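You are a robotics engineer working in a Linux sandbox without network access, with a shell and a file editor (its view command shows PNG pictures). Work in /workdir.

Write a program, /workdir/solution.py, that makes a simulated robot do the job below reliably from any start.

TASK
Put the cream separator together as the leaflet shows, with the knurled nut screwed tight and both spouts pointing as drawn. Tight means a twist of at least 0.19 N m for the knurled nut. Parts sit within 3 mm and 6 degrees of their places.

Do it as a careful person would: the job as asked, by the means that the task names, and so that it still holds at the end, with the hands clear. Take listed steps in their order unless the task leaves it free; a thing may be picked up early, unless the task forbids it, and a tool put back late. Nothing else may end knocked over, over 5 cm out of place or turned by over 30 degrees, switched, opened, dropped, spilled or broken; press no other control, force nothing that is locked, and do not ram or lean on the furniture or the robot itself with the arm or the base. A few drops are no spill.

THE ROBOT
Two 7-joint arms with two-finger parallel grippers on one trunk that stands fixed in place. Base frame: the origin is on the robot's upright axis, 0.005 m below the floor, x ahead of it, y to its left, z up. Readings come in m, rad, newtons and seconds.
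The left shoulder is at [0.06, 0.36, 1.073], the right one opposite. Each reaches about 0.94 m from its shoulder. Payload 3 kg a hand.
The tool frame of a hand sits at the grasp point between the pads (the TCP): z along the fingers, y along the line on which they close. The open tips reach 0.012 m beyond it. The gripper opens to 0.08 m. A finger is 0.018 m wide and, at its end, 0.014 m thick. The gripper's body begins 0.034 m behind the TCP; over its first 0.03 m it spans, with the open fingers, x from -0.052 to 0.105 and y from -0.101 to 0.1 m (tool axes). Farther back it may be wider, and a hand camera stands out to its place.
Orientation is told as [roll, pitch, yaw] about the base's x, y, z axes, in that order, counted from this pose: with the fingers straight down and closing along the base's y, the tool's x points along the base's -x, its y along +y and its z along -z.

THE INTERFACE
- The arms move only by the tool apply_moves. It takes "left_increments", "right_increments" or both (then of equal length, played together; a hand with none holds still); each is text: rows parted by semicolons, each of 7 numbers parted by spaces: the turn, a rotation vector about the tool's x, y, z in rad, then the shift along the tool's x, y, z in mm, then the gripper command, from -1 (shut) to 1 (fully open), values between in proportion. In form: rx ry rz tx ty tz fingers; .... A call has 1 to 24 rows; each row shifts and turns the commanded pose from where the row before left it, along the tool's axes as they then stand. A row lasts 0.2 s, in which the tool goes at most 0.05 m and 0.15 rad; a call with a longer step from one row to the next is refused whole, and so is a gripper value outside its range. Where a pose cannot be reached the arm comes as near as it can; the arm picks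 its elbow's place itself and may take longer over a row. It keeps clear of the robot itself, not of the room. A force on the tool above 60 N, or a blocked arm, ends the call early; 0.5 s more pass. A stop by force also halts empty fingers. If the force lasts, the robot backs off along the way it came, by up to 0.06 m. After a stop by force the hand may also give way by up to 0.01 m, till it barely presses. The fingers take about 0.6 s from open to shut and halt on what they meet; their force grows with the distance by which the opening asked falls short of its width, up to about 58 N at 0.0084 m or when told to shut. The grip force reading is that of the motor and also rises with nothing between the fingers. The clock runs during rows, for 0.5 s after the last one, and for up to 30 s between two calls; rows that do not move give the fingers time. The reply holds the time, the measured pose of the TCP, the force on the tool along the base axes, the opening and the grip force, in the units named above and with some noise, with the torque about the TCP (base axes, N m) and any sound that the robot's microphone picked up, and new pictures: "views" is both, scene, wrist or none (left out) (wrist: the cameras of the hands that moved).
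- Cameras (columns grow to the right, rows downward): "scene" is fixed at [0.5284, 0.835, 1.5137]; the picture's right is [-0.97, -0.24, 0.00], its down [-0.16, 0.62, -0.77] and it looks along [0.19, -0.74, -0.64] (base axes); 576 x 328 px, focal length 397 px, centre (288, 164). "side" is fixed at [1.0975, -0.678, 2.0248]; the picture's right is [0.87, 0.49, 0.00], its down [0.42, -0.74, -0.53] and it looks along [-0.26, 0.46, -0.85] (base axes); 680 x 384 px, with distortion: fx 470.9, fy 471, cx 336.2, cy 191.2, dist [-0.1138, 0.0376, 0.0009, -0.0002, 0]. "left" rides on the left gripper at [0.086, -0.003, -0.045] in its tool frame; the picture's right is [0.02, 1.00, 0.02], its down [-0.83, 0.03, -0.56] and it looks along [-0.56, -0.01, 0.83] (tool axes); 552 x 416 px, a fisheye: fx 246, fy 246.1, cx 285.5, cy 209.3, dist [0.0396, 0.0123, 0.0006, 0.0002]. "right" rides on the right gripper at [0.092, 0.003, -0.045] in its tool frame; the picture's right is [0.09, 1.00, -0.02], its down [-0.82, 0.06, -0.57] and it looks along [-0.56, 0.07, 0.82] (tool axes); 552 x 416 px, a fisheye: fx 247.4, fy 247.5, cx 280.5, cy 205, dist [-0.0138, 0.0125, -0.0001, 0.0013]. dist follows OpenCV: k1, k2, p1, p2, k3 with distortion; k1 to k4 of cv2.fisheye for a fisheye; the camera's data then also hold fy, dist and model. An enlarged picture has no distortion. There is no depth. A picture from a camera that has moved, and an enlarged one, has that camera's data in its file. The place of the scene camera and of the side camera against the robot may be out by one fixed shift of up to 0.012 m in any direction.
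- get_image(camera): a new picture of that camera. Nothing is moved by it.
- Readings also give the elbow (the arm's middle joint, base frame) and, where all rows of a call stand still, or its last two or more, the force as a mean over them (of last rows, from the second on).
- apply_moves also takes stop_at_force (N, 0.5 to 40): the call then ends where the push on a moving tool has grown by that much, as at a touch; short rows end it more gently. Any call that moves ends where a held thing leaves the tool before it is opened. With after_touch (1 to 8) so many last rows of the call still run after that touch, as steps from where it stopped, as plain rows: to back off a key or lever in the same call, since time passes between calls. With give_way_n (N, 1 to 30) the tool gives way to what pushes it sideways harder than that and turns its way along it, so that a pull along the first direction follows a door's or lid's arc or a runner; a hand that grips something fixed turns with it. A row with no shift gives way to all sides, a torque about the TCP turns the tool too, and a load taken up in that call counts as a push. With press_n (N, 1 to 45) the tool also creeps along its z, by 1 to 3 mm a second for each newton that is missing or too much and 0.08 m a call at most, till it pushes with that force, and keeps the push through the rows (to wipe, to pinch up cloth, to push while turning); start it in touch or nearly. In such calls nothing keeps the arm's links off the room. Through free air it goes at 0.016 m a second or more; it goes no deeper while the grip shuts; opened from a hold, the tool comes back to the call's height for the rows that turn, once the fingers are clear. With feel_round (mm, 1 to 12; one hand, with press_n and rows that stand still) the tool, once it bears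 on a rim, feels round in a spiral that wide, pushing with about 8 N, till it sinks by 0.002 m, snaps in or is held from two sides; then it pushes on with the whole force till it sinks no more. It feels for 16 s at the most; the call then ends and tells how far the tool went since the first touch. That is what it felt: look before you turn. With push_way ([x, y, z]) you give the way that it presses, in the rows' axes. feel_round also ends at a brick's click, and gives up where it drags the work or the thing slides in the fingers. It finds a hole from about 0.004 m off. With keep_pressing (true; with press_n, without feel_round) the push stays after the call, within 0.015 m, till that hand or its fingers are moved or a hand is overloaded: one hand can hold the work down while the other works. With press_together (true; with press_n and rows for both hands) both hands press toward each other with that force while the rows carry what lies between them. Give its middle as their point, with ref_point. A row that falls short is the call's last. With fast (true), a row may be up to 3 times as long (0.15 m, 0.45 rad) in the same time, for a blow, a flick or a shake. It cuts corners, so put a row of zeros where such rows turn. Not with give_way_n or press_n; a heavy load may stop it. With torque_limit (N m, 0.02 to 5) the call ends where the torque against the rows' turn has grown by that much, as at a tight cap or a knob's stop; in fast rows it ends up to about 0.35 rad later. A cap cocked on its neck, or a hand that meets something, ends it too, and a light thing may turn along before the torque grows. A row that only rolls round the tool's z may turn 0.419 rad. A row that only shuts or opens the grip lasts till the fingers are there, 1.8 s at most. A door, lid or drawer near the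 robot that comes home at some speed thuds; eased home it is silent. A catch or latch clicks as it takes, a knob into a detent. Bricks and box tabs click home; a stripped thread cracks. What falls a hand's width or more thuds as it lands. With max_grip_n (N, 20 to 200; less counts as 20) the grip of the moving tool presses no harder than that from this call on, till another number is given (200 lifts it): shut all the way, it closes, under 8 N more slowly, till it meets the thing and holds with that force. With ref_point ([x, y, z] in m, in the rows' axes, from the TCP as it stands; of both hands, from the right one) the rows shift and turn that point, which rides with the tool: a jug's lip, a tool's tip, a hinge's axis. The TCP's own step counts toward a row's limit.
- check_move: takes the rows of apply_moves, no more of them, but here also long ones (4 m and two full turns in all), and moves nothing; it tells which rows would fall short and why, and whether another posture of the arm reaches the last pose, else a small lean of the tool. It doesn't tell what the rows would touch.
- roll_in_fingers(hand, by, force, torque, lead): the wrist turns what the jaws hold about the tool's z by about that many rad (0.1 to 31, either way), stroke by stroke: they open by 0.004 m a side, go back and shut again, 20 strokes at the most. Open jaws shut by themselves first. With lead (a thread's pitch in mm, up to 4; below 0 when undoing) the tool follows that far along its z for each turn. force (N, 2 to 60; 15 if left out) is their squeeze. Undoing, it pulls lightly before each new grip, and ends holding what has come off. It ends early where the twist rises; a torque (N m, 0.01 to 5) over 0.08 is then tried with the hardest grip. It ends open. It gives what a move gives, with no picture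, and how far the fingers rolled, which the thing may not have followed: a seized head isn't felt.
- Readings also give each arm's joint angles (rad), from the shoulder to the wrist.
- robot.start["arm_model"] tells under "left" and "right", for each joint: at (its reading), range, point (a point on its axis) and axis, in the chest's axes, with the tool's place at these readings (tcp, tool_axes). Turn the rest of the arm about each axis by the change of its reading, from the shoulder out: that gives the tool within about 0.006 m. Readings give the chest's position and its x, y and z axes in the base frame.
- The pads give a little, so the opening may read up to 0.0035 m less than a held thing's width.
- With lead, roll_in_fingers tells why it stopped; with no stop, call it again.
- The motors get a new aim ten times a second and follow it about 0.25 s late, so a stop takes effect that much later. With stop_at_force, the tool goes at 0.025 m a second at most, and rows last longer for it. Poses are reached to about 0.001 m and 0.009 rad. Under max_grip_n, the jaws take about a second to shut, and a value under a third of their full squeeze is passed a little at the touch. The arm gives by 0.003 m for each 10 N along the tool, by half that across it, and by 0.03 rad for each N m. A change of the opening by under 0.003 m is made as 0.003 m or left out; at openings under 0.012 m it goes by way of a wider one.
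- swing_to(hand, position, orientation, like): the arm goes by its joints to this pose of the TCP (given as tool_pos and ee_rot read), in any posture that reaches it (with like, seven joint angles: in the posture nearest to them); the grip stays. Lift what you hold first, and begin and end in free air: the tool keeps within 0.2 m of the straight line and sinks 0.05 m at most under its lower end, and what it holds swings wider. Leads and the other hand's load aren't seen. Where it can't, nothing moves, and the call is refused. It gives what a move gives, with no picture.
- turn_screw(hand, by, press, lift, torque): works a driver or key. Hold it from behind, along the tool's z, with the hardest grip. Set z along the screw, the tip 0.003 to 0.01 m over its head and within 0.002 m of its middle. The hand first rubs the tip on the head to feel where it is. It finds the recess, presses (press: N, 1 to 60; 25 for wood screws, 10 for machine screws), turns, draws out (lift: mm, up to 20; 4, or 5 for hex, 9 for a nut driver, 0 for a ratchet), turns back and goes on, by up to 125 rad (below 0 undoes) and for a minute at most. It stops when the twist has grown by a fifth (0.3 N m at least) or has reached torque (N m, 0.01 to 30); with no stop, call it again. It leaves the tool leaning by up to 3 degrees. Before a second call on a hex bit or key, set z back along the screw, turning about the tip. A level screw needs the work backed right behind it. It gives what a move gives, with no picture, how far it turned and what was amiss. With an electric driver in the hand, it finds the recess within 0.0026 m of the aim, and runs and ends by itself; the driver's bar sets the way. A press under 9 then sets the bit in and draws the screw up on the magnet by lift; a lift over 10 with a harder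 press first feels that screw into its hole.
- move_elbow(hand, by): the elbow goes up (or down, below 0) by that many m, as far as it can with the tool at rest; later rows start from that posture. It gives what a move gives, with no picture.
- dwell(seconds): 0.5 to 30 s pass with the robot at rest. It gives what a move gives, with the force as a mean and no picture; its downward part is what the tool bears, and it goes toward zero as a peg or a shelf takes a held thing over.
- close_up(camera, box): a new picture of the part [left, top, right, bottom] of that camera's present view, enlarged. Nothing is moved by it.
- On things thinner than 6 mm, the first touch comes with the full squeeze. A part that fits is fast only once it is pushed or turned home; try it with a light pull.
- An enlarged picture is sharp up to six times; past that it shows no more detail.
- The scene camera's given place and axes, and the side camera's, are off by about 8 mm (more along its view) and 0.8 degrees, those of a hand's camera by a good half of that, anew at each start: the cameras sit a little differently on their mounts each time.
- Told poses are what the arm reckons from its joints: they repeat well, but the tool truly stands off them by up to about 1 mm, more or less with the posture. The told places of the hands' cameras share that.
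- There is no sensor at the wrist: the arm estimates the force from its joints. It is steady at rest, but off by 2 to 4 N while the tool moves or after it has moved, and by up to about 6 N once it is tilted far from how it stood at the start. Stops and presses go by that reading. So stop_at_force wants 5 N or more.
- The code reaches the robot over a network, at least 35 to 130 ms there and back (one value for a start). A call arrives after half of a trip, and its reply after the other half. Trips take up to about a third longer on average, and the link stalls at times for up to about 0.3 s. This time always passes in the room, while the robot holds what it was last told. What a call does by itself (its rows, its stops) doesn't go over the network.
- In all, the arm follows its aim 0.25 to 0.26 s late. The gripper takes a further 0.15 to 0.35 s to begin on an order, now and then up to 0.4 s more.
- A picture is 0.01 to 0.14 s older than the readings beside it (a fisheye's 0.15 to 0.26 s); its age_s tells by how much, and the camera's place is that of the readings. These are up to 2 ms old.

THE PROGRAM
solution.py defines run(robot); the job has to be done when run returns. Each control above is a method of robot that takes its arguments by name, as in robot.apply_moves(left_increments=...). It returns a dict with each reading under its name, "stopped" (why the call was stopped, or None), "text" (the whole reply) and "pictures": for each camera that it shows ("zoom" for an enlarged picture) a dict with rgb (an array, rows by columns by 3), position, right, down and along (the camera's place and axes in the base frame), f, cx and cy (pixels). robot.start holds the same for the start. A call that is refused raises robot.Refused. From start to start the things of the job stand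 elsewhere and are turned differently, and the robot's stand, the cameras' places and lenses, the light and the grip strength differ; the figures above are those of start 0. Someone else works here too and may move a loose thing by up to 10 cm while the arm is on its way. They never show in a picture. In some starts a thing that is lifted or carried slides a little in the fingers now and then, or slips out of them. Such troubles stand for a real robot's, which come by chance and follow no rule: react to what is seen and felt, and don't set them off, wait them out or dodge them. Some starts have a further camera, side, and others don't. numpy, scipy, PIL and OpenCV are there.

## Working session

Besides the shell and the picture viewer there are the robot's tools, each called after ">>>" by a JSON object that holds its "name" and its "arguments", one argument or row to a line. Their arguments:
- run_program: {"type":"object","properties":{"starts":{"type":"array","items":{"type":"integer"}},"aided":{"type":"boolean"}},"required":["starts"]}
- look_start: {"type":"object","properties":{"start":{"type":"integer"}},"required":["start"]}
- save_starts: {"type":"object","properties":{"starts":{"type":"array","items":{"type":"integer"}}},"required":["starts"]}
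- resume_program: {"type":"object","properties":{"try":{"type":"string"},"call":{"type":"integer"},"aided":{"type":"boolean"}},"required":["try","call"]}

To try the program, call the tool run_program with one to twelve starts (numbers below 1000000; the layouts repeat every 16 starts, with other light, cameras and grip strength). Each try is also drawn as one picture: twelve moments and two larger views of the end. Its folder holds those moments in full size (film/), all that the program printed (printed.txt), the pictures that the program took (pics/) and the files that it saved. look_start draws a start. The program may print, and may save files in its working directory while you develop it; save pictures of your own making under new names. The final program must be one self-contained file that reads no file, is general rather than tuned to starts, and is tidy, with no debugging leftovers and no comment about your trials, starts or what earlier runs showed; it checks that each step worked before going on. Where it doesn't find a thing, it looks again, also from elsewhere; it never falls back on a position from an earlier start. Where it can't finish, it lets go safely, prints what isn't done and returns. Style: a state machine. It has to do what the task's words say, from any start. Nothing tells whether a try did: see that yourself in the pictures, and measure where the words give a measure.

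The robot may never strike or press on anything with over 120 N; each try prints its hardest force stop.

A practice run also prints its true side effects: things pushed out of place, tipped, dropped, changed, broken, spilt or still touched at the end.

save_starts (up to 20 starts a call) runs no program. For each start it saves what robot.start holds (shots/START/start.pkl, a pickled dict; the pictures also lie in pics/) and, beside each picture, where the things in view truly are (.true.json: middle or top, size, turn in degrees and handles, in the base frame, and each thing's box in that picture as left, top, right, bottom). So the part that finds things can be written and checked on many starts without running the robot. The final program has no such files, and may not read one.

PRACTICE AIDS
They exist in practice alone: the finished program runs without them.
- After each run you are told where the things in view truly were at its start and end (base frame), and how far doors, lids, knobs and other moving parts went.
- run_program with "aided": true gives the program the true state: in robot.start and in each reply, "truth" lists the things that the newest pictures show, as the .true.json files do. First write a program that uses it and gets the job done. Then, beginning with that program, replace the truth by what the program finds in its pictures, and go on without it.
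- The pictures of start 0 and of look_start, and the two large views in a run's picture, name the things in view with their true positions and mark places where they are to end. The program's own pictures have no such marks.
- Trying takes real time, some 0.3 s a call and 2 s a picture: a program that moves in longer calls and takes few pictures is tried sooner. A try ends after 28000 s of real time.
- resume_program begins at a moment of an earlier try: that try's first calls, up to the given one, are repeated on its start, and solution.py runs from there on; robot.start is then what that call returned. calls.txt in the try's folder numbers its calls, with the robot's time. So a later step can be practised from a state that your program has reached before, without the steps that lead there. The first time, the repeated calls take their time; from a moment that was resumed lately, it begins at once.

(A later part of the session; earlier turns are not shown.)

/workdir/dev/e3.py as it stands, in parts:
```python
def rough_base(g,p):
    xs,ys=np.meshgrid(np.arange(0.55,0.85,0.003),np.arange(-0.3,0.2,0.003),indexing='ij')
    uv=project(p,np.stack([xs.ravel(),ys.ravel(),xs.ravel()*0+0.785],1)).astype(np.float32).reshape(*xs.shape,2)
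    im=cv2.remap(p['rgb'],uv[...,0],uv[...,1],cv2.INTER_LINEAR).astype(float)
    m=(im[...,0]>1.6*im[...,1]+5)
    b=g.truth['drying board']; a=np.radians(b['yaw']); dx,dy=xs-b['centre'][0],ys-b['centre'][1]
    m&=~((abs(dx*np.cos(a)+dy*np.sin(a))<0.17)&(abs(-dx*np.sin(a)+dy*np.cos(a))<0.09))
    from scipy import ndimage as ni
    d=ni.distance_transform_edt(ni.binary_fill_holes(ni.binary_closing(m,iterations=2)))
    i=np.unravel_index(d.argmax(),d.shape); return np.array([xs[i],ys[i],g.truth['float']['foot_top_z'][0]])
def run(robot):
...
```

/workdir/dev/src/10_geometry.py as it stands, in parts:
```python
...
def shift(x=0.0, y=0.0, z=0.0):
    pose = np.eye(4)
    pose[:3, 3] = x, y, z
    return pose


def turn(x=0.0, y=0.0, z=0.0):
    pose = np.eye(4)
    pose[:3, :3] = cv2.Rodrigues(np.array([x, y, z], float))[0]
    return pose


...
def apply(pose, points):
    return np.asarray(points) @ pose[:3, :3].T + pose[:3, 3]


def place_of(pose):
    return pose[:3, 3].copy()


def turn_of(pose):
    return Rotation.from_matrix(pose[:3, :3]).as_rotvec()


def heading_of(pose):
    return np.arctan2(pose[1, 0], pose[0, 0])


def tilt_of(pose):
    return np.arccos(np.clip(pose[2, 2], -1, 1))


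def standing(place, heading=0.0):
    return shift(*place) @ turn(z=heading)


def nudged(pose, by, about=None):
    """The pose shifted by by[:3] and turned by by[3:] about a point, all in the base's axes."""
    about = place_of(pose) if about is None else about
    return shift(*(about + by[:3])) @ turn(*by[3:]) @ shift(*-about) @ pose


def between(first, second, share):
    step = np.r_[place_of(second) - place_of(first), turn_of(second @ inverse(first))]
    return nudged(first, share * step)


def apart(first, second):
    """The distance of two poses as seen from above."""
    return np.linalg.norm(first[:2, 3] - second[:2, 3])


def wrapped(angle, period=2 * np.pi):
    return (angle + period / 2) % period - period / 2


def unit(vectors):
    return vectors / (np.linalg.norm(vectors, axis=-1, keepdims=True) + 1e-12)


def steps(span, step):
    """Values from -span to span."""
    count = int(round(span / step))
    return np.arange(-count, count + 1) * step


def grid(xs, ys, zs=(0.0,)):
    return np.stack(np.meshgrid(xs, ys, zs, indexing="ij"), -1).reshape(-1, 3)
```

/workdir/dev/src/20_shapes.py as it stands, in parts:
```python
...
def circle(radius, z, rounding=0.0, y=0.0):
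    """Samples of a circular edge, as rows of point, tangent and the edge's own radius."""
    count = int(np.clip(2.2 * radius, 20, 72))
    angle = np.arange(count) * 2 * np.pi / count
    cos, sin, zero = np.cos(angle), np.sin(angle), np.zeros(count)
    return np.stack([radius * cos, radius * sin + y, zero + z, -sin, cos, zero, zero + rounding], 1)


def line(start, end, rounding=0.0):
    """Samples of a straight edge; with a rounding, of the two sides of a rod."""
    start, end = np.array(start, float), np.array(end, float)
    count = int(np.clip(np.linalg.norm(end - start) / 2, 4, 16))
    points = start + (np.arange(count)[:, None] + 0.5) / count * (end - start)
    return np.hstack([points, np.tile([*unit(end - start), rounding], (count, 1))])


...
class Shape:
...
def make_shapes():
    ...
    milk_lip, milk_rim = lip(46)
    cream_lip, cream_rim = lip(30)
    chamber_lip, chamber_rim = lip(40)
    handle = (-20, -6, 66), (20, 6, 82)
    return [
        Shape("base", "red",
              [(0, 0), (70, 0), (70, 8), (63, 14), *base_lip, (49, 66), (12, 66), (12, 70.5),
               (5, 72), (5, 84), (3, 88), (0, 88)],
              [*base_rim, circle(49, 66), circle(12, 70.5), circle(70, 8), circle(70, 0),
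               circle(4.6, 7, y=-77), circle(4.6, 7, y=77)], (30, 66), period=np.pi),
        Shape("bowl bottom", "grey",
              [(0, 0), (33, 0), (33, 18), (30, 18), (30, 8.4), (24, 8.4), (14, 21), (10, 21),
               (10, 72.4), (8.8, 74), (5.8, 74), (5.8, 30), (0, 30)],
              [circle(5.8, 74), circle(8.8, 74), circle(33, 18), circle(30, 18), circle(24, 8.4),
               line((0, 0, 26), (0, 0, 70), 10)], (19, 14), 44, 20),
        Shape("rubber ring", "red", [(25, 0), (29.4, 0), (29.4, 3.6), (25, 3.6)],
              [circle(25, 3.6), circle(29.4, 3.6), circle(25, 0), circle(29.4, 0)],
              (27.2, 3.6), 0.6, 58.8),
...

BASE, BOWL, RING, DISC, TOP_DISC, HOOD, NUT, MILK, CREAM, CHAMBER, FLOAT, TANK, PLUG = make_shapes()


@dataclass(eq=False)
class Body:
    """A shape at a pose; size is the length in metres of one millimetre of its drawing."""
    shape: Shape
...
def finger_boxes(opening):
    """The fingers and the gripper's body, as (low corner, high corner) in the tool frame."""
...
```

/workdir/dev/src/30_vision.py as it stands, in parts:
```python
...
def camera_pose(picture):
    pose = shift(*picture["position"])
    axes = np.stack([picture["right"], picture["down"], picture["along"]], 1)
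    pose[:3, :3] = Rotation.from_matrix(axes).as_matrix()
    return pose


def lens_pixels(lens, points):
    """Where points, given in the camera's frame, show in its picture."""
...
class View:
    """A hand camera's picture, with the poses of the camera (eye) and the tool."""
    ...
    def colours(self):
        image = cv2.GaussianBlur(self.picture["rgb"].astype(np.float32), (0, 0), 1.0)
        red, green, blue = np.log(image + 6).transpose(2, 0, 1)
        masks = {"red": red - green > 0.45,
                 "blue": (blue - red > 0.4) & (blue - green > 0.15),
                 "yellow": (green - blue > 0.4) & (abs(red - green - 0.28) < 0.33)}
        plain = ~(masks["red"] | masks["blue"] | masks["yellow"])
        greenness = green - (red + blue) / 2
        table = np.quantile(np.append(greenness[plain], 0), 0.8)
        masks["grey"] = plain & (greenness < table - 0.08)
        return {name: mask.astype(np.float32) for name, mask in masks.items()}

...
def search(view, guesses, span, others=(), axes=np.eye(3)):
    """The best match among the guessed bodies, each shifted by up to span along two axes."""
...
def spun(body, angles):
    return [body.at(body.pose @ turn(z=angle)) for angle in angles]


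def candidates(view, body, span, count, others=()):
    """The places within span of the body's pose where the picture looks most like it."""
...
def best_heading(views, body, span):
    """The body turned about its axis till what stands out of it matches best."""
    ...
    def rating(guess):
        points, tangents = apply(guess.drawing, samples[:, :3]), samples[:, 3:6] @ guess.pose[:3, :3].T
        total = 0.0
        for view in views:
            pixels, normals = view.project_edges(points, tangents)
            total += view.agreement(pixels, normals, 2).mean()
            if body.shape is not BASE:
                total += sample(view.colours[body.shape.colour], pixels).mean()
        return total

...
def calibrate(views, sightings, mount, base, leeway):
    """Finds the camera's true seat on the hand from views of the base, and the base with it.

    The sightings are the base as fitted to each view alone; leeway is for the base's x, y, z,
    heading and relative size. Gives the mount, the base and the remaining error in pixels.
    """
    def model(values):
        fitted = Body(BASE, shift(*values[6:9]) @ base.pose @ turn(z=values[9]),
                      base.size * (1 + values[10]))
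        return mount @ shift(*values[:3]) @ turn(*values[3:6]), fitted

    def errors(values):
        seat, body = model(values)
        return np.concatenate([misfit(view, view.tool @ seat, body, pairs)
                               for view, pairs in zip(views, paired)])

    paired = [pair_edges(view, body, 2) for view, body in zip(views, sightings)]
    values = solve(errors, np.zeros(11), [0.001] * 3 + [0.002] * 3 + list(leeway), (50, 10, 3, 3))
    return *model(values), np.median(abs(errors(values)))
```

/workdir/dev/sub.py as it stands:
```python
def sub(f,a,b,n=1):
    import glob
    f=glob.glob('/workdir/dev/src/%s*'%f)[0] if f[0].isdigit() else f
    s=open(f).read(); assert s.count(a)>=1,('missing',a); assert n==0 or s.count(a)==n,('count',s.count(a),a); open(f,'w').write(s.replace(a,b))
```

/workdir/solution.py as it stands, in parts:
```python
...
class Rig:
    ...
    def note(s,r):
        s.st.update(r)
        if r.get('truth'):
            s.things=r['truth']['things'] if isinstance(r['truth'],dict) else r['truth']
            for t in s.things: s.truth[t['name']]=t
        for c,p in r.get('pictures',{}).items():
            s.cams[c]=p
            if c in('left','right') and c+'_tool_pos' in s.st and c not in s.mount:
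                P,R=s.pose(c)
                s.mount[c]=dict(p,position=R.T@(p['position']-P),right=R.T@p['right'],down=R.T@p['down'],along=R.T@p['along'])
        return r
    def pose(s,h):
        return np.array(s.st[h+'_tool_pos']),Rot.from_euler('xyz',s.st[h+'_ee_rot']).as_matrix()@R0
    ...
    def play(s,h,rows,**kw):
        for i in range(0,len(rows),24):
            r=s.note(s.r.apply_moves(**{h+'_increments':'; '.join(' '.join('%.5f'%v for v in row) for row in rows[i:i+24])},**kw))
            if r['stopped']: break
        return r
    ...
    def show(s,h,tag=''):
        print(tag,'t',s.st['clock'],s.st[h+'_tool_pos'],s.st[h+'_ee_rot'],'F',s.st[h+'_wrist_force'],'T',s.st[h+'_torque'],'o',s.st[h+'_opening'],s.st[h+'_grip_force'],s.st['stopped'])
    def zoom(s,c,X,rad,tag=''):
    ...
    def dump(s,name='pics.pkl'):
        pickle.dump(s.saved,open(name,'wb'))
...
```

```bash
cd /workdir/dev; python3 - <<'E'
from sub import sub
sub('20','''circle(70, 8), circle(70, 0),
               circle(4.6, 7, y=-77), circle(4.6, 7, y=77)], (30, 66), period=np.pi),''','''circle(70, 8), circle(70, 0)], (30, 66)),''')
sub('20','''= make_shapes()
''','''= make_shapes()
BOLTS = Shape("bolt heads", "grey", BASE.profile, [circle(4.6, 7, y=y) for y in (-77, 77)], (30, 66),
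              period=np.pi)
HOLDER = Shape("plug holder", "pale", [(6.6, 0), (12.5, 0), (12.5, 27), (6.6, 27)],
               [circle(6.6, 27), circle(12.5, 27), line((0, 0, 2), (0, 0, 25), 12.5)], (9.5, 27))
''')
sub('30','''            if body.shape is not BASE:
                total +=''','''            total +=''')
sub('30','''        return {name: mask''','''        masks["pale"] = (red > green) & ~masks["red"]
        return {name: mask''')
sub('30','''base.pose @ turn(z=values[9]),
                      base.size * (1 + values[10]))''','''base.pose, base.size * (1 + values[9]))''')
sub('30','np.zeros(11)','np.zeros(10)')
sub('30','''the base's x, y, z,
    heading and relative size.''','''the base's x, y, z
    and relative size.''')
E
cd src; cat > 40_hand.py <<'E'
# ---------------------------------------------------------------------------------------------
# Moving
# ---------------------------------------------------------------------------------------------

class Setback(Exception):
    """A step didn't work out."""


ARM_SPAN = 0.714                    # shoulder to wrist, just short of a stretched elbow
WRIST_BACK, WRIST_ASIDE = 0.207, 0.088      # the wrist's place, from the TCP
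WIDE_OPEN = 0.08


def lean_and_yaw(tool):
    """Splits a tool pose into a turn about the upright and the lean that follows it."""
    axis = np.cross(-UP, tool[:3, 2])
    lean = unit(axis) * np.arctan2(np.linalg.norm(axis), -tool[2, 2])
    return lean, heading_of(turn(*-lean) @ tool @ FINGERS_DOWN)


def tool_pose(place, yaw=0.0, pitch=0.0, roll=0.0):
    return standing(place, yaw) @ turn(x=roll) @ turn(y=pitch) @ FINGERS_DOWN


class Hand:
    def __init__(self, robot, side):
        self.robot, self.side = robot, side
        self.outward = 1 if side == "left" else -1
        self.read(robot.start)
        self.aim, self.jaw = self.pose, WIDE_OPEN
        self.lens = robot.start["pictures"][side]
        self.told_mount = self.mount = inverse(self.pose) @ camera_pose(self.lens)
        model = robot.start["arm_model"][side]
        self.shoulder = np.add(robot.start["chest position"], model["point"][0])
        self.twist_range = np.sort(np.sign(model["axis"][6][2]) * np.array(model["range"][6]))
        self.rest = tool_pose((0.42, 0.52 * self.outward, 1.17))
        self.base = None            # the separator's base, as this arm measures it

    def read(self, reply):
        self.reply = reply
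        self.pose = shift(*reply[f"{self.side}_tool_pos"])
        self.pose[:3, :3] = Rotation.from_euler("xyz", reply[f"{self.side}_ee_rot"]).as_matrix()
        self.pose = self.pose @ FINGERS_DOWN
        self.opening = reply[f"{self.side}_opening"]
        self.force = np.array(reply[f"{self.side}_wrist_force"])
        self.torque = np.array(reply[f"{self.side}_torque"])
        return reply

    def bearing(self, place):
        return np.arctan2(place[1] - self.shoulder[1], place[0] - self.shoulder[0])

    def twist(self, tool):
        """About how far the last joint is turned at a pose."""
        middle = self.twist_range.mean()
        return middle + wrapped(lean_and_yaw(tool)[1] - self.bearing(place_of(tool)) - middle)

    def spare_reach(self, tool):
        x, y, z = apply(inverse(tool), self.shoulder)
        return ARM_SPAN - np.hypot(np.hypot(x, y) - WRIST_ASIDE, z + WRIST_BACK)

    def strain(self, tool):
        """0 for an easy pose, rising toward the arm's limits, and infinite beyond them."""
        reach = self.spare_reach(tool)
        twist = np.ptp(self.twist_range) / 2 - abs(self.twist(tool) - self.twist_range.mean()) - 0.2
        if reach < 0 or twist < 0:
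            return np.inf
        return max(0, 1 - reach / 0.02) ** 2 + 0.5 * max(0, 1 - twist / 0.3)

    def way_to(self, goal):
        """Poses from here to the goal, turning the way that the last joint allows."""
        ends = [np.r_[place_of(tool), lean_and_yaw(tool)[0],
                      self.twist(tool) + self.bearing(place_of(tool))] for tool in (self.aim, goal)]
        change = ends[1] - ends[0]
        count = int(max(np.linalg.norm(change[:2]) / 0.025, np.linalg.norm(change[3:]) / 0.12)) + 2
        return [shift(*at[:3]) @ turn(*at[3:6]) @ turn(z=at[6]) @ FINGERS_DOWN
                for at in np.linspace(*ends, count)]

    def move(self, *goals, pace=0.045, spin=0.14, **options):
        """Goes through the poses in straight lines. Tells whether it did so without a stop."""
        poses = [self.aim]
        for goal in goals:
            start, step = poses[-1], inverse(poses[-1]) @ goal
            count = int(max(np.linalg.norm(place_of(step)) / pace,
                            np.linalg.norm(turn_of(step)) / spin)) + 1
            poses += [between(start, goal, (i + 1) / count) for i in range(count)]
        for first in range(0, len(poses) - 1, 24):
            leg = poses[first:first + 25]
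            rows = [[*turn_of(step), *place_of(step) / MM, 2 * self.jaw / WIDE_OPEN - 1]
                    for step in (inverse(a) @ b for a, b in zip(leg, leg[1:]))]
            text = "; ".join(" ".join(f"{value:.5f}" for value in row) for row in rows)
            self.read(self.robot.apply_moves(**{f"{self.side}_increments": text}, **options))
            miss = inverse(leg[-1]) @ self.pose
            if self.reply["stopped"] or "out of reach" in self.reply["text"]:
                self.aim = self.nearest_on(leg)
                return False
            self.aim = leg[-1]
            if "press_n" in options:
                self.aim = self.aim @ shift(z=miss[2, 3])
        return True

    def nearest_on(self, poses):
        """Where along the poses a stopped move has left the commanded pose."""
        def gap(pose):
            miss = inverse(pose) @ self.pose
            return np.hypot(np.linalg.norm(place_of(miss)), 0.1 * np.linalg.norm(turn_of(miss)))

        nearest = min((between(a, b, share) for a, b in zip(poses, poses[1:])
                       for share in np.linspace(0, 1, 21)), key=gap)
        return nearest if gap(nearest) < 0.004 else self.pose

    def settle(self, goal, point=(0, 0, 0), within=0.3 * MM):
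        """Moves in free air till a point of the tool is where the goal pose has it."""
        self.move(goal, pace=0.02)
        for _ in range(3):
            error = apply(self.pose, point) - apply(goal, point)
            twist = turn_of(self.pose @ inverse(goal))
            twist *= abs(twist) > 0.007
            if np.linalg.norm(error * (1, 1, 0.5)) < within and not twist.any():
                break
            self.aim = nudged(goal, 0.7 * np.r_[error, twist], apply(goal, point))
            self.move(goal)

    def feel_to(self, goal, force=6.0, pace=0.002):
        """Goes to the goal gently. Tells whether it got there without touching anything."""
        return self.move(goal, pace=pace, stop_at_force=force)

    def rise(self, by, **options):
        return self.move(shift(z=by) @ self.aim, **options)

    def set_jaw(self, opening, **options):
        self.jaw = float(np.clip(opening, 0, WIDE_OPEN))
        self.move(self.aim, **options)

    def viewpoint(self, target, distance, yaw=0.0, pitch=0.0, roll=0.0):
        """The tool pose from which the camera looks straight at the target."""
        tool = tool_pose((0, 0, 0), yaw, pitch, roll)
        return shift(*(target - apply(tool @ self.mount, UP * distance))) @ tool

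    def look(self, target=None, radius=None):
        """A picture: the whole view, or an enlarged one of a ball round the target."""
        self.read(self.robot.dwell(seconds=0.5))
        if target is None:
            picture = self.robot.get_image(camera=self.side)["pictures"][self.side]
        else:
            seen = apply(inverse(self.pose @ self.mount), target)
            half = max(42, self.lens["f"] * np.arctan2(radius, np.linalg.norm(seen)))
            size = np.array(self.lens["rgb"].shape[1::-1])
            centre = np.clip(lens_pixels(self.lens, seen), half, size - half)
            box = [int(edge) for edge in (*(centre - half), *(centre + half))]
            picture = self.robot.close_up(camera=self.side, box=box)["pictures"]["zoom"]
        tool = camera_pose(picture) @ inverse(self.told_mount)
        return View(picture, tool, self.mount, self.opening)

    def hull(self, opening):
        """Points on the underside and the sides of the hand, in the tool frame."""
        camera = place_of(self.told_mount)
        boxes = finger_boxes(opening) + [
            ((-0.032, -0.035, -0.105), (0.06, 0.035, -0.078)),
            ((-0.053, -0.017, -0.08), (-0.03, 0.017, -0.044)),
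            (camera + (-0.016, -0.015, -0.035), camera + (0.026, 0.015, 0.004)),
            ((-0.06, -0.09, -0.2), (0.06, 0.09, -0.105))]
        return np.vstack([grid(*(np.linspace(a, b, int((b - a) / spacing) + 2)
                                 for a, b, spacing in zip(low, high, (0.015, 0.012, 0.04))))
                          for low, high in boxes])


def columns(body):
    """Upright columns that cover a body, as rows of x, y, radius and the height of the top."""
    shape = body.shape
    if tilt_of(body.pose) > 0.3:
        reach = shape.extent * body.size
        return [[*body.middle[:2], reach, body.middle[2] + reach]]
    spots = [(0, r, z) for r, z in shape.profile
             if not any(r2 >= r and z2 >= z and (r2, z2) != (r, z) for r2, z2 in shape.profile)]
    for low, high in shape.boxes:
        top = high[2] if shape is PLUG else shape.height - 7
        spots += [(x, high[1] + 2, top) for x in np.linspace(low[0] + 6, high[0] - 6, 5)]
    return [[*apply(body.drawing, (x, 0, z))[:2], r * body.size, apply(body.drawing, (x, 0, z))[2]]
            for x, r, z in spots]


def gaps(points, obstacles):
    """For each point and column: how far the point is beside it, and how far above it."""
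    beside = np.hypot(points[:, None, 0] - obstacles[:, 0], points[:, None, 1] - obstacles[:, 1])
    return beside - obstacles[:, 2], points[:, None, 2] - obstacles[:, 3]


def clearance(points, obstacles):
    return np.maximum(*gaps(points, obstacles)).min()


def body_points(body):
    """Points that span a body, in its own frame."""
    points = [circle(r, z)[::3, :3] for r, z in body.shape.profile]
    points += [grid(np.linspace(low[0], high[0], 5), (low[1], high[1]), (low[2] - 4,))
               for low, high in body.shape.boxes]
    return np.vstack(points) * body.size


E
cat > 50_job.py <<'E'
# ---------------------------------------------------------------------------------------------
# The job
# ---------------------------------------------------------------------------------------------

@dataclass(eq=False)
class Step:
    """One picture of the leaflet. Heights are those of the part's foot, in mm over the table."""
    shape: Shape
    onto: Shape                     # the part that centres it
    seat: float
    clear: float                    # above this height it passes over all that is built
    release: float                  # it is let go here; from there it slides home by itself


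STEPS = [
    Step(BOWL, BASE, 72, 88, 72),
    Step(RING, BOWL, 80.4, 146, 90),
    *(Step(DISC, BOWL, 80.4 + 3 * i, 146, 100) for i in range(4)),
    Step(TOP_DISC, BOWL, 92.4, 146, 92.4),
    Step(HOOD, BOWL, 84, 146, 84),
    Step(NUT, BOWL, 134, 146, 134),
    Step(MILK, BASE, 66, 146, 66),
    Step(CREAM, MILK, 112, 146, 112),
    Step(CHAMBER, CREAM, 142, 148, 142),
    Step(FLOAT, CHAMBER, 155.4, 188, 155.4),
    Step(TANK, CHAMBER, 182, 188, 182),
    Step(PLUG, TANK, 186, 261, 186),
]
LEVELS = {DISC: 19, TOP_DISC: 19, RING: 19, NUT: 10, PLUG: 10, HOLDER: 10}  # on the drying board
DRAWN_HEADINGS = {MILK: np.radians(125), CREAM: np.radians(-125), PLUG: np.radians(90)}
USUAL_TABLE = 0.74
PALM = TIP + 0.034                  # room between the fingertips and the gripper's body


@dataclass(eq=False)
class Grip:
    hand: Hand
    tool: np.ndarray                # the tool's pose when the jaws shut
    held: np.ndarray                # the part's pose in the tool frame
    opening: float                  # the jaws' opening on the way in and out


class Assembly:
    """The state machine. Each state is a method that returns the next state."""

    def __init__(self, robot):
        self.robot = robot
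        self.hands = [Hand(robot, "right"), Hand(robot, "left")]
        self.hand = self.hands[0]
        self.size, self.table, self.heading = MM, USUAL_TABLE, 0.0
        self.todo = list(STEPS)
        self.built, self.loose, self.fixtures = [], [], []
        self.part = self.grip = None

    def run(self):
        state = self.find_base
        while state:
            state = self.advance(state)

    def advance(self, state):
        return state()

    # ----- Helpers -----

    @property
    def step(self):
        return self.todo[0]

    def obstacles(self, without=None):
        rows = [[0.7, 0.0, 2.0, self.table]]
        for body in self.built + self.loose:
            if body is not without:
                rows += columns(body)
        return np.array(rows + self.fixtures)

    def use(self, hand):
        """Makes this the working hand and gets the other one out of its way."""
        for other in self.hands:
            if other is not hand and apart(other.aim, other.rest) > 0.02:
                self.hand = other
                self.travel(other.rest)
        self.hand = hand

    def travel(self, goal, load=None):
        """Takes the hand to the goal, over everything that stands in between."""
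        hand = self.hand
        points = hand.hull(hand.opening)
        if load is not None:
            points = np.vstack([points, apply(self.grip.held, body_points(load))])
        obstacles = self.obstacles(load)
        way = hand.way_to(goal)
        heights = []
        for tool in way:
            beside, above = gaps(apply(tool, points), obstacles)
            heights.append(tool[2, 3] + max(0.0, 0.02 - above[beside < 0.02].min()))
        heights = np.array(heights)
        index = np.arange(len(way))
        heights = (heights - 0.03 * np.maximum(abs(index[:, None] - index) - 1, 0)).max(1)
        way = [shift(z=z - tool[2, 3]) @ tool for tool, z in zip(way, heights)]
        if not hand.move(*way, goal):
            raise Setback(f"the {hand.side} arm was stopped on its way")

    def seat_pose(self, hand, height, heading=0.0):
        return standing(place_of(hand.base.pose) + UP * height * self.size, heading)

    # ----- Getting to know the scene -----

    def find_base(self):
        self.use(self.hands[0])
        hand = self.hand
        for y in (-0.05, -0.25, 0.12):
            spot = np.array([0.72, y, self.table])
            self.travel(hand.viewpoint(spot, 0.52, 0.0, 0.2))
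            view = hand.look(spot, 0.27)
            found = [body for size in np.arange(0.88, 1.13, 0.04) * MM
                     for body in candidates(view, Body(BASE, standing(spot), size), 0.3, 1)]
            best = max(found, key=lambda body: body.match, default=None)
            if best and best.match > 0.4:
                self.built, self.size = [best], best.size
                return self.measure_base
        raise Setback("the separator's base wasn't found")

    def measure_base(self):
        """Each hand views the base from several sides and touches its rim."""
        for hand in self.hands:
            self.use(hand)
            base = self.built[0]
            views, sightings = [], []
            for yaw, pitch, distance in ((0, 0.3, 0.34), (1.3, 0, 0.21), (0.7, -0.3, 0.3),
                                         (0, 0, 0.17), (-0.7, -0.3, 0.3), (-1.3, 0, 0.21)):
                target = apply(base.drawing, UP * 55)
                poses = [hand.viewpoint(target, distance + 0.1 * back, hand.bearing(target) + yaw * (1 - back),
                                        pitch - back) for back in np.arange(0, 0.7, 0.05)]
                self.travel(next((tool for tool in poses if hand.strain(tool) < 0.8), poses[-1]))
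                view = hand.look(target, 0.025 + 0.25 * distance)
                sizes = base.size * (1 + steps(0.06 if views else 0.12, 0.02))
                seen = search(view, [Body(BASE, base.pose, size) for size in sizes], 0.025)
                seen = refine([view], seen, UPRIGHT)
                if seen.match > 0.4:
                    base = base if views else seen
                    views.append(view)
                    sightings.append(seen)
            if len(views) < 4:
                raise Setback("the base wasn't seen well enough")
            size_leeway = 0.05 if hand is self.hands[0] else 0.0002
            base = base if hand is self.hands[0] else self.built[0]
            _, base, _ = calibrate(views, sightings, hand.told_mount, base, [0.01] * 3 + [size_leeway])
            rim = self.touch_rim(base)
            base.pose[2, 3] = rim - 72 * base.size
            hand.mount, base, error = calibrate(views, sightings, hand.told_mount, base,
                                                [0.01, 0.01, 0, size_leeway])
            base.pose[2, 3] = rim - 72 * base.size
            if error > 2:
                raise Setback("the views of the base don't agree")
            for view in views:
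                view.eye = view.tool @ hand.mount
            if hand is self.hands[0]:
                bolts = best_heading(views, Body(BOLTS, base.pose, base.size), np.pi / 2)
                bolts = refine(views, bolts, (0.0005, 0.0005, 0.0005, 0, 0, 0.1))
                self.heading, self.table = heading_of(bolts.pose), base.pose[2, 3]
            hand.base, self.built, self.size = base, [base], base.size
        return self.survey

    def touch_rim(self, base):
        """The height of the base's rim, felt with the shut fingertips."""
        hand = self.hand
        toward = standing(apply(base.drawing, UP * 72), hand.bearing(place_of(base.pose)))
        spot = apply(toward, (-52 * base.size - 0.006, 0, TIP))
        tool = tool_pose(spot, heading_of(toward) - hand.outward * np.pi / 2)
        hand.jaw = 0.0
        self.travel(shift(z=0.02) @ tool)
        for _ in range(3):
            touched = not hand.feel_to(shift(z=-0.008) @ tool)
            if not touched or hand.pose[2, 3] < spot[2] + 0.006:
                break
        height = hand.pose[2, 3] - TIP
        hand.rise(0.04)
        hand.jaw = WIDE_OPEN
        if not touched:
            raise Setback("the base's rim wasn't felt")
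        return height

    def survey(self):
        """Looks the table over and notes where each loose part lies."""
        wanted = [step.shape for step in self.todo] + [HOLDER]
        found = []
        for hand in sorted(self.hands, key=lambda hand: hand is not self.hand):
            self.use(hand)
            for x, y, pitch in ((0.6, 0.15, 0.35), (0.86, 0.15, 0.05), (0.86, 0.45, 0.05), (0.6, 0.45, 0.35)):
                spot = np.array([x, y * hand.outward - 0.02, self.table])
                self.travel(hand.viewpoint(spot + UP * 0.03, 0.48, 0.0, pitch))
                view = hand.look(spot + UP * 0.03, 0.21)
                for shape in dict.fromkeys(wanted):
                    guess = Body(shape, standing(spot + UP * LEVELS.get(shape, 0) * self.size), self.size)
                    found += candidates(view, guess, 0.22, wanted.count(shape) + 1, self.built)
        self.loose = []
        for body in sorted(found, key=lambda body: -body.match):
            free = all(apart(body.pose, other.pose) > 0.7 * (body.radius + other.radius)
                       for other in self.loose + self.built)
            if body.shape in wanted and body.match > 0.35 and free:
                wanted.remove(body.shape)
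                self.loose.append(body)
        return self.choose

    # ----- Taking a part -----

    def grips(self, hand, part):
        """Ways to take a standing part, each with a cost."""
        shape, size = part.shape, part.size
        opening = min(WIDE_OPEN, shape.grip_width * size + 0.016)
        leans = {RING: 0.0, DISC: 0.15, NUT: 0.0}.get(shape, 0.75)
        for yaw in np.radians(np.arange(0, 360, 7.5)):
            if shape is PLUG:
                if abs(wrapped(yaw, np.pi)) > 0.01:
                    continue
                yaw += heading_of(part.pose)
            centre = standing(apply(part.drawing, UP * shape.grip_z), yaw)
            if shape.grip_radius:
                for side, lean in product((-1, 1), np.arange(0, 0.31, 0.05)):
                    if shape.period and abs(wrapped(yaw + side * np.pi / 2 - heading_of(part.pose))) < 0.55:
                        continue
                    wall = centre @ shift(y=side * shape.grip_radius * size)
                    fingers = shift(z=TIP) @ FINGERS_DOWN
                    yield 8 * lean, Grip(hand, wall @ turn(x=-side * lean) @ fingers,
                                         inverse(wall @ fingers) @ part.pose, opening)
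            else:
                for lean in steps(leans, 0.075):
                    height = TIP * np.cos(lean) + 0.008 * abs(np.sin(lean))
                    tool = centre @ shift(z=height) @ turn(y=lean) @ FINGERS_DOWN
                    yield 3 * abs(lean), Grip(hand, tool, inverse(tool) @ part.pose, opening)

    def best_heading_for(self, grip):
        """The heading at which the held part is best put on, and what that costs."""
        hand, step = grip.hand, self.step
        drawn = self.heading + DRAWN_HEADINGS.get(step.shape, 0.0)
        options = []
        for off in np.radians(np.arange(-180, 180, 15)):
            tools = [self.seat_pose(hand, height, drawn + off) @ inverse(grip.held)
                     for height in (step.release, step.clear + 30)]
            cost = max(hand.strain(tool) for tool in tools)
            if cost < np.inf:
                cost += 0.1 * abs(hand.twist(tools[0]) - hand.twist(grip.tool))
                if step.shape.period and abs(wrapped(off, step.shape.period)) > 0.01:
                    cost += 2 + abs(wrapped(off, step.shape.period))
            options.append((cost, drawn + off))
        return min(options)

    def plan_grip(self, part, hands):
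        obstacles = self.obstacles(part)
        options = [(cost + max(hand.strain(grip.tool), hand.strain(shift(z=0.1) @ grip.tool))
                    + 0.2 * (hand is not self.hand), grip)
                   for hand in hands for cost, grip in self.grips(hand, part)]
        best, least = None, np.inf
        for cost, grip in sorted(options, key=lambda option: option[0]):
            if cost >= least:
                break
            room = clearance(apply(grip.tool, grip.hand.hull(grip.opening)), obstacles)
            if room < 0.003:
                continue
            cost += 0.02 / min(room, 0.03)
            if cost < least:
                cost += self.best_heading_for(grip)[0]
            if cost < least:
                best, least = grip, cost
        return least, best

    def choose(self):
        if not self.todo:
            return self.finish
        parts = [body for body in self.loose if body.shape is self.step.shape]
        if not parts:
            raise Setback(f"the {self.step.shape.name} wasn't found")
        self.part = min(parts, key=lambda body: apart(body.pose, self.built[0].pose))
        _, self.grip = self.plan_grip(self.part, self.hands)
        if self.grip is None:
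            raise Setback(f"there is no room to grip the {self.part.shape.name}")
        return self.approach

    def sight(self, body, span):
        """Looks at a standing body and gives the view with the body as found in it."""
        view = self.hand.look(body.middle, 0.8 * body.shape.extent * body.size + span + 0.005)
        others = [other for other in self.built + self.loose
                  if other is not self.part and apart(other.pose, body.pose) < 0.2]
        seen = search(view, spun(body, steps(0.1 if body.shape.period else 0, 0.05)), span, others)
        return view, refine([view], seen, (0.01, 0.01, 0.0002, 0, 0, 0.1), others), others

    def approach(self):
        part, grip = self.part, self.grip
        hand = grip.hand
        self.use(hand)
        hand.jaw = WIDE_OPEN
        over = part.top + TIP - grip.tool[2, 3]
        views = []
        for height, span in ((0.08, 0.02), (0.02, 0.006)):
            goal = shift(z=over + height) @ grip.tool
            if views:
                hand.move(goal)
            else:
                self.travel(goal)
            view, seen, others = self.sight(part, span)
            views.append(view)
            if len(views) > 1:
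                seen = refine(views, seen, (0.01, 0.01, 0.0002, 0, 0, 0.1), others)
            if seen.match < 0.35:
                raise Setback(f"the {part.shape.name} is no longer where it was")
            grip.tool = seen.pose @ inverse(part.pose) @ grip.tool
            part.pose, part.match = seen.pose, seen.match
        return self.take

    def take(self):
        part, grip, hand = self.part, self.grip, self.hand
        width = part.shape.grip_width * part.size
        hand.jaw = grip.opening
        hand.settle(shift(z=part.top + TIP + 0.004 - grip.tool[2, 3]) @ grip.tool)
        if not (hand.feel_to(grip.tool, 8, 0.005) or hand.feel_to(grip.tool, 8)):
            raise Setback(f"the fingers met something on the way to the {part.shape.name}")
        if part.shape is RING:
            hand.set_jaw(width - 0.002)
        else:
            hand.set_jaw(0, max_grip_n=200 if part.shape.grip_radius else 40)
        if abs(hand.opening - width + 0.001) > 0.004:
            raise Setback(f"the {part.shape.name} isn't between the fingers")
        self.loose.remove(part)
        if part.shape in (DISC, TOP_DISC, RING):
            self.fixtures.append([*part.pose[:2, 3], *((0.038, part.pose[2, 3]) if part.shape is RING
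                                                       else (0.015, part.pose[2, 3] + 0.02))])
        hand.rise(0.03, pace=0.01)
        return self.carry

    # ----- Putting it on -----

    def carry(self):
        _, heading = self.best_heading_for(self.grip)
        self.goal = self.seat_pose(self.hand, 0, heading)
        self.travel(self.goal @ shift(z=self.step.clear * self.size + 0.03) @ inverse(self.grip.held), self.part)
        return self.line_up

    def line_up(self):
        part, grip, hand, step = self.part, self.grip, self.hand, self.step
        part.pose = hand.pose @ grip.held
        if part.shape.grip_radius:
            view = hand.look()
        else:
            view = hand.look(part.middle, part.shape.extent * part.size + 0.012)
        part.pose = view.tool @ grip.held
        seen = search(view, [part], 0.008, axes=view.eye[:3, :3])
        seen = refine([view], seen, ANY_WAY)
        if seen.match < 0.3:
            raise Setback(f"the {part.shape.name} isn't seen in the hand")
        part.pose, part.match = seen.pose, seen.match
        grip.held = inverse(view.tool) @ seen.pose
        onto = next(body for body in self.built if body.shape is step.onto)
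        others = [part] + [body for body in self.built if body is not onto]
        view = hand.look(onto.middle, 0.8 * onto.shape.extent * onto.size + 0.012)
        seen = refine([view], search(view, [onto], 0.003, others), ON_ITS_LEVEL, others)
        if seen.match > 0.3:
            self.goal[:2, 3] = seen.pose[:2, 3]
        self.target = seen
        return self.lower

    def lower(self):
        part, grip, hand, step = self.part, self.grip, self.hand, self.step

        def tool_at(height):
            return self.goal @ shift(z=height) @ inverse(grip.held)

        def height():
            return (hand.pose @ grip.held)[2, 3] - self.goal[2, 3]

        hand.settle(tool_at(step.clear * self.size + 0.003), place_of(grip.held))
        end = step.release * self.size
        if part.shape in (RING, DISC):
            end = max(end, 146 * self.size - PALM + 0.003 + (TIP - grip.held[2, 3]))
            hand.feel_to(tool_at(end), pace=0.004)
            hand.settle(tool_at(end), place_of(grip.held))
        elif part.shape is NUT:
            hand.feel_to(tool_at(end))
            return self.screw
        else:
            for attempt in range(5):
                hand.feel_to(tool_at(end - 0.002), pace=0.003)
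                if height() < end + 0.0015:
                    break
                hand.rise(0.003)
                if part.shape is BOWL:
                    self.goal = self.goal @ turn(z=0.27)
                    hand.move(tool_at(height()))
        return self.let_go

    def screw(self):
        self.robot.roll_in_fingers(hand=self.hand.side, by=6.0, force=20, torque=0.25, lead=1.5)
        return None

    def let_go(self):
        self.hand.set_jaw(self.grip.opening)
        self.hand.rise(0.06, pace=0.02)
        return self.check

    def check(self):
        hand, part, step = self.hand, self.part, self.step
        hand.set_jaw(WIDE_OPEN)
        part.pose = self.goal @ shift(z=step.seat * self.size)
        view, seen, others = self.sight(part, 0.006)
        seen = refine([view], seen, ANY_WAY, others)
        self.seen = seen
        self.built.append(part)
        self.todo.pop(0)
        return self.choose

    def finish(self):
        self.travel(self.hand.rest)


def run(robot):
    Assembly(robot).run()
E
cd ..; cat > debug.py <<'E'


# ======================= development layer =======================
import pickle, time, traceback
np.set_printoptions(suppress=True, precision=1, linewidth=200)
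LOG = []
def log(*a): LOG.append(' '.join(str(x) for x in a))
class Spy:
    def __init__(s, robot): s.r = robot; s.start = robot.start; s.Refused = robot.Refused; s.n = 0; s.truth = list(robot.start.get('truth') or []); s.last = []; s.clock = 0
    def __getattr__(s, name):
        def call(**kw):
            s.n += 1
            r = getattr(s.r, name)(**kw)
            s.clock = r.get('clock', s.clock)
            if r.get('pictures'): s.last = r.get('truth') or []
            extra = [l for l in r['text'].split('\n') if not l.startswith(('clock', 'left_', 'right_', 'chest', 'left joints', 'right joints')) and 'of its own' not in l and l.strip()]
            side = kw.get('hand') or ('left' if 'left_increments' in kw else 'right' if 'right_increments' in kw else None)
            opts = {k: v for k, v in kw.items() if 'increments' not in k}
            if side and (extra or opts or VERBOSE):
                log('      #%d %s' % (s.n, name if name != 'apply_moves' else ''), opts, np.array(r[side + '_tool_pos']) * 1e3, 'F', r[side + '_wrist_force'], 'Tz', r[side + '_torque'][2], 'o', r[side + '_opening'], r[side + '_grip_force'],
                    ' | '.join(extra).replace('the force on the tool changed by as much as was asked; the commanded pose now lies on the row\'s line, as far along as the tool got', 'touch'))
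            elif extra and name == 'dwell': log('      #%d dwell' % s.n, extra)
            return r
        return call
def desc(b): return '%s %s h%.1f t%.1f m%.2f' % (b.shape.name, place_of(b.pose) * 1e3, np.degrees(heading_of(b.pose)), np.degrees(tilt_of(b.pose)), b.match)
def true(spy, b):
    c = [t for t in spy.last if t['name'] == b.shape.name]
    if not c: return ''
    t = min(c, key=lambda t: np.linalg.norm(np.array(t['centre']) - b.middle)); C = np.array(t['centre'])
    if 'spout' in t['name']: C = C - 33.8 * b.size * np.array([np.cos(np.radians(t['yaw'])), np.sin(np.radians(t['yaw'])), 0])
    return 'TRUE-seen %s yaw %s tilt %s z %s' % ((C - b.middle) * 1e3, t.get('yaw'), t.get('tilt'), t.get('foot_top_z', t.get('top_z')))
VIEWS = []; SNAPS = {}; CUR = {}
_look = Hand.look
def look(self, *a, **k):
    v = _look(self, *a, **k); job = CUR['job']
    v.rec = dict(n=self.robot.n, picture=dict(v.picture, rgb=None), tool=v.tool, mount=self.mount, opening=v.opening, side=self.side, state=CUR['state'], truth=self.robot.last, size=job.size, table=job.table, fits=[],
                 built=[(b.shape.name, b.pose.copy()) for b in job.built], part=job.part and (job.part.shape.name, job.part.pose.copy()), held=job.grip and job.grip.held.copy())
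    VIEWS.append(v.rec); return v
Hand.look = look
_refine = refine
def refine(views, body, leeway, others=(), *a, **k):
    b = _refine(views, body, leeway, others, *a, **k)
    for v in views:
        if hasattr(v, 'rec'): v.rec['fits'].append((b.shape.name, b.pose.copy(), b.size, b.match, [(o.shape.name, o.pose.copy()) for o in others]))
    if CUR['state'] not in ('survey', 'find_base', 'look_around'): log('    fit#%d' % CUR['job'].robot.n, len(views), desc(b), true(CUR['job'].robot, b))
    return b
_cal = calibrate
def calibrate(views, sightings, mount, base, leeway):
    m, b, e = _cal(views, sightings, mount, base, leeway)
    log('    cal', place_of(inverse(mount) @ m) * 1e3, turn_of(inverse(mount) @ m) * 1e3, place_of(b.pose) * 1e3, 's %.4f err %.2f' % (b.size * 1e3, e)); return m, b, e
ALL = {s.name: s for s in globals().copy().values() if isinstance(s, Shape)}
class P(pickle.Pickler):
    def persistent_id(s, o):
        if isinstance(o, Shape): return ('shape', o.name)
        if isinstance(o, Step): return ('step', STEPS.index(o))
        if isinstance(o, Spy): return ('spy', 0)
        if isinstance(o, np.ndarray) and o.size > 50000: return ('arr', o.shape)
def run(robot):
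    import io, base64
    spy = Spy(robot); t0 = time.time()
    if RESUME:
        class U(pickle.Unpickler):
            def persistent_load(s, k): return ALL[k[1]] if k[0] == 'shape' else STEPS[k[1]] if k[0] == 'step' else spy if k[0] == 'spy' else np.zeros(k[1], np.uint8) if k[0] == 'arr' else globals()[k[1]]
        job, name, spy.n = U(io.BytesIO(base64.b64decode(RESUME))).load()
    else:
        job = Assembly(spy); name = None
        T = {t['name']: t for t in spy.truth}
        if 'drying board' in T: log('true scale %.3f table %.3f' % (T['drying board']['size'][0] / .3, T['drying board']['foot_top_z'][0]))
    CUR['job'] = job
    adv = Assembly.advance
    class P2(P):
        def persistent_id(s, o): return ('cls', o.__name__) if isinstance(o, type) and globals().get(o.__name__) is o else P.persistent_id(s, o)
    def advance(self, state):
        CUR['state'] = state.__name__
        f = io.BytesIO(); P2(f).dump((self, state.__name__, spy.n)); SNAPS.setdefault(spy.n, f.getvalue())
        if STOP and eval(STOP, globals(), dict(job=self, state=state.__name__, done=len(STEPS) - len(self.todo))): return None
        log('@%d t%.0f r%.0f %s %s %s' % (spy.n, spy.clock, time.time() - t0, state.__name__, self.todo[0].shape.name if self.todo else '', self.hand.side))
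        nxt = adv(self, state)
        if state.__name__ in ('survey', 'look_around'):
            spy.last, keep = spy.truth, spy.last
            for b in self.loose: log('    ', desc(b), true(spy, b))
        if state.__name__ == 'find_base' and self.built: log('    ', desc(self.built[0]), self.size)
        if state.__name__ == 'measure_base': log('    heading %.1f' % np.degrees(self.heading))
        if state.__name__ == 'choose' and self.grip and self.todo:
            g = self.grip; l, y = lean_and_yaw(g.tool)
            log('    grip', g.hand.side, 'yaw %.0f lean %.2f reach %.3f room %.3f' % (np.degrees(y), np.linalg.norm(l), g.hand.spare_reach(g.tool), clearance(apply(g.tool, g.hand.hull(g.opening)), self.obstacles(self.part)[1:])))
        if state.__name__ == 'take': CUR['held'] = self.grip.held.copy()
        if state.__name__ == 'line_up' and 'held' in CUR:
            log('    in hand: shift', (place_of(self.grip.held) - place_of(CUR['held'])) * 1e3, 'turn', np.degrees(turn_of(self.grip.held @ inverse(CUR['held']))))
        return nxt
    Assembly.advance = advance
    import builtins
    globals()['print'] = lambda *a, **k: (log('PRINT', *a), builtins.print(*a, **k))
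    try:
        if 'experiment' in globals(): CUR['state'] = 'exp'; experiment(job, spy)
        elif name:
            state = getattr(job, name)
            while state: state = job.advance(state)
        else: job.run()
    except Exception: log(traceback.format_exc()); builtins.print(traceback.format_exc()[-700:])
    builtins.print('done %d, real %.0f s' % (len(STEPS) - len(job.todo), time.time() - t0))
    open('log.txt', 'w').write('\n'.join(LOG) + '\n'); pickle.dump(VIEWS, open('views.pkl', 'wb')); pickle.dump(SNAPS, open('snaps.pkl', 'wb'))
E
cat > build.py <<'E'
"""build.py [final] [stop=EXPR] [resume=RUNDIR:CALL] [exp=FILE] [verbose]"""
import sys,glob,pickle,base64
A=dict((a.split('=',1)+[1])[:2] for a in sys.argv[1:])
s=''.join(open(f).read() for f in sorted(glob.glob('/workdir/dev/src/*.py')))
if 'final' not in A:
    res=None
    if 'resume' in A:
        d,n=A['resume'].split(':'); res=base64.b64encode(pickle.load(open(f'/workdir/runs/{d}/snaps.pkl','rb'))[int(n)]).decode()
    s+=f"\nSTOP={A.get('stop')!r}\nRESUME={res!r}\nVERBOSE={'verbose' in A}\n"+open('/workdir/dev/debug.py').read()
    if 'exp' in A: s+=open(A['exp']).read()
compile(s,'solution.py','exec'); open('/workdir/solution.py','w').write(s)
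E
python3 build.py
```

```text
(no output)
```

>>> {"name": "run_program", "arguments": {
  "starts": [0],
  "aided": true
}}

```text
start 0: the program ran to its end; ended at 182 s after 118 calls; force stops 0; side effects: none; picture: runs/010_start0/film.png
truly, at the start (base frame, m): bowl bottom middle [0.596, 0.047, 0.782], turned -91.0 degrees; rubber ring middle [0.678, -0.29, 0.766]; cone disc middle [0.615, -0.208, 0.772], turned -163.0 degrees; cone disc middle [0.607, -0.282, 0.772], turned -16.0 degrees; cone disc middle [0.599, -0.357, 0.772], turned -140.0 degrees; cone disc middle [0.591, -0.431, 0.772], turned -45.0 degrees; top disc middle [0.686, -0.216, 0.778], turned -99.0 degrees; bowl hood middle [0.84, -0.152, 0.77], turned -92.0 degrees; milk spout middle [0.634, 0.315, 0.771], turned -94.0 degrees; cream spout middle [0.887, -0.294, 0.763], turned 75.0 degrees; float chamber middle [0.856, 0.061, 0.768], turned -142.0 degrees; float middle [0.578, 0.174, 0.76], turned -109.0 degrees; milk tank middle [0.849, 0.412, 0.784], turned -86.0 degrees; tap plug middle [0.648, -0.453, 0.796], turned -130.0 degrees; knurled nut middle [0.677, -0.378, 0.761], turned 103.0 degrees; drying board middle [0.639, -0.323, 0.763], turned -96.0 degrees
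truly, at the end (base frame, m): bowl bottom middle [0.725, -0.003, 0.854], turned -93.0 degrees; rubber ring middle [0.676, -0.294, 0.766]; cone disc middle [0.615, -0.208, 0.772], turned -163.0 degrees; cone disc middle [0.607, -0.282, 0.772], turned -16.0 degrees; cone disc middle [0.599, -0.357, 0.772], turned -140.0 degrees; cone disc middle [0.591, -0.431, 0.772], turned -45.0 degrees; top disc middle [0.686, -0.216, 0.778], turned -99.0 degrees; bowl hood middle [0.84, -0.152, 0.77], turned -92.0 degrees; milk spout middle [0.634, 0.315, 0.771], turned -94.0 degrees; cream spout middle [0.887, -0.294, 0.763], turned 75.0 degrees; float chamber middle [0.856, 0.061, 0.768], turned -142.0 degrees; float middle [0.578, 0.174, 0.76], turned -109.0 degrees; milk tank middle [0.849, 0.412, 0.784], turned -86.0 degrees; tap plug middle [0.648, -0.453, 0.796], turned -130.0 degrees; knurled nut middle [0.677, -0.378, 0.761], turned 103.0 degrees; leaflet middle [1.069, 0.094, 0.868], turned -94.0 degrees
Traceback (most recent call last):
  File "solution.py", line 1331, in run
    else: job.run()
          ~~~~~~~^^
  File "solution.py", line 871, in run
    state = self.advance(state)
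  File "solution.py", line 1310, in advance
    nxt = adv(self, state)
  File "solution.py", line 874, in advance
    return state()
  File "solution.py", line 1162, in line_up
    raise Setback(f"the {part.shape.name} isn't seen in the hand")
<run_path>.Setback: the rubber ring isn't seen in the hand

done 1, real 168 s
```

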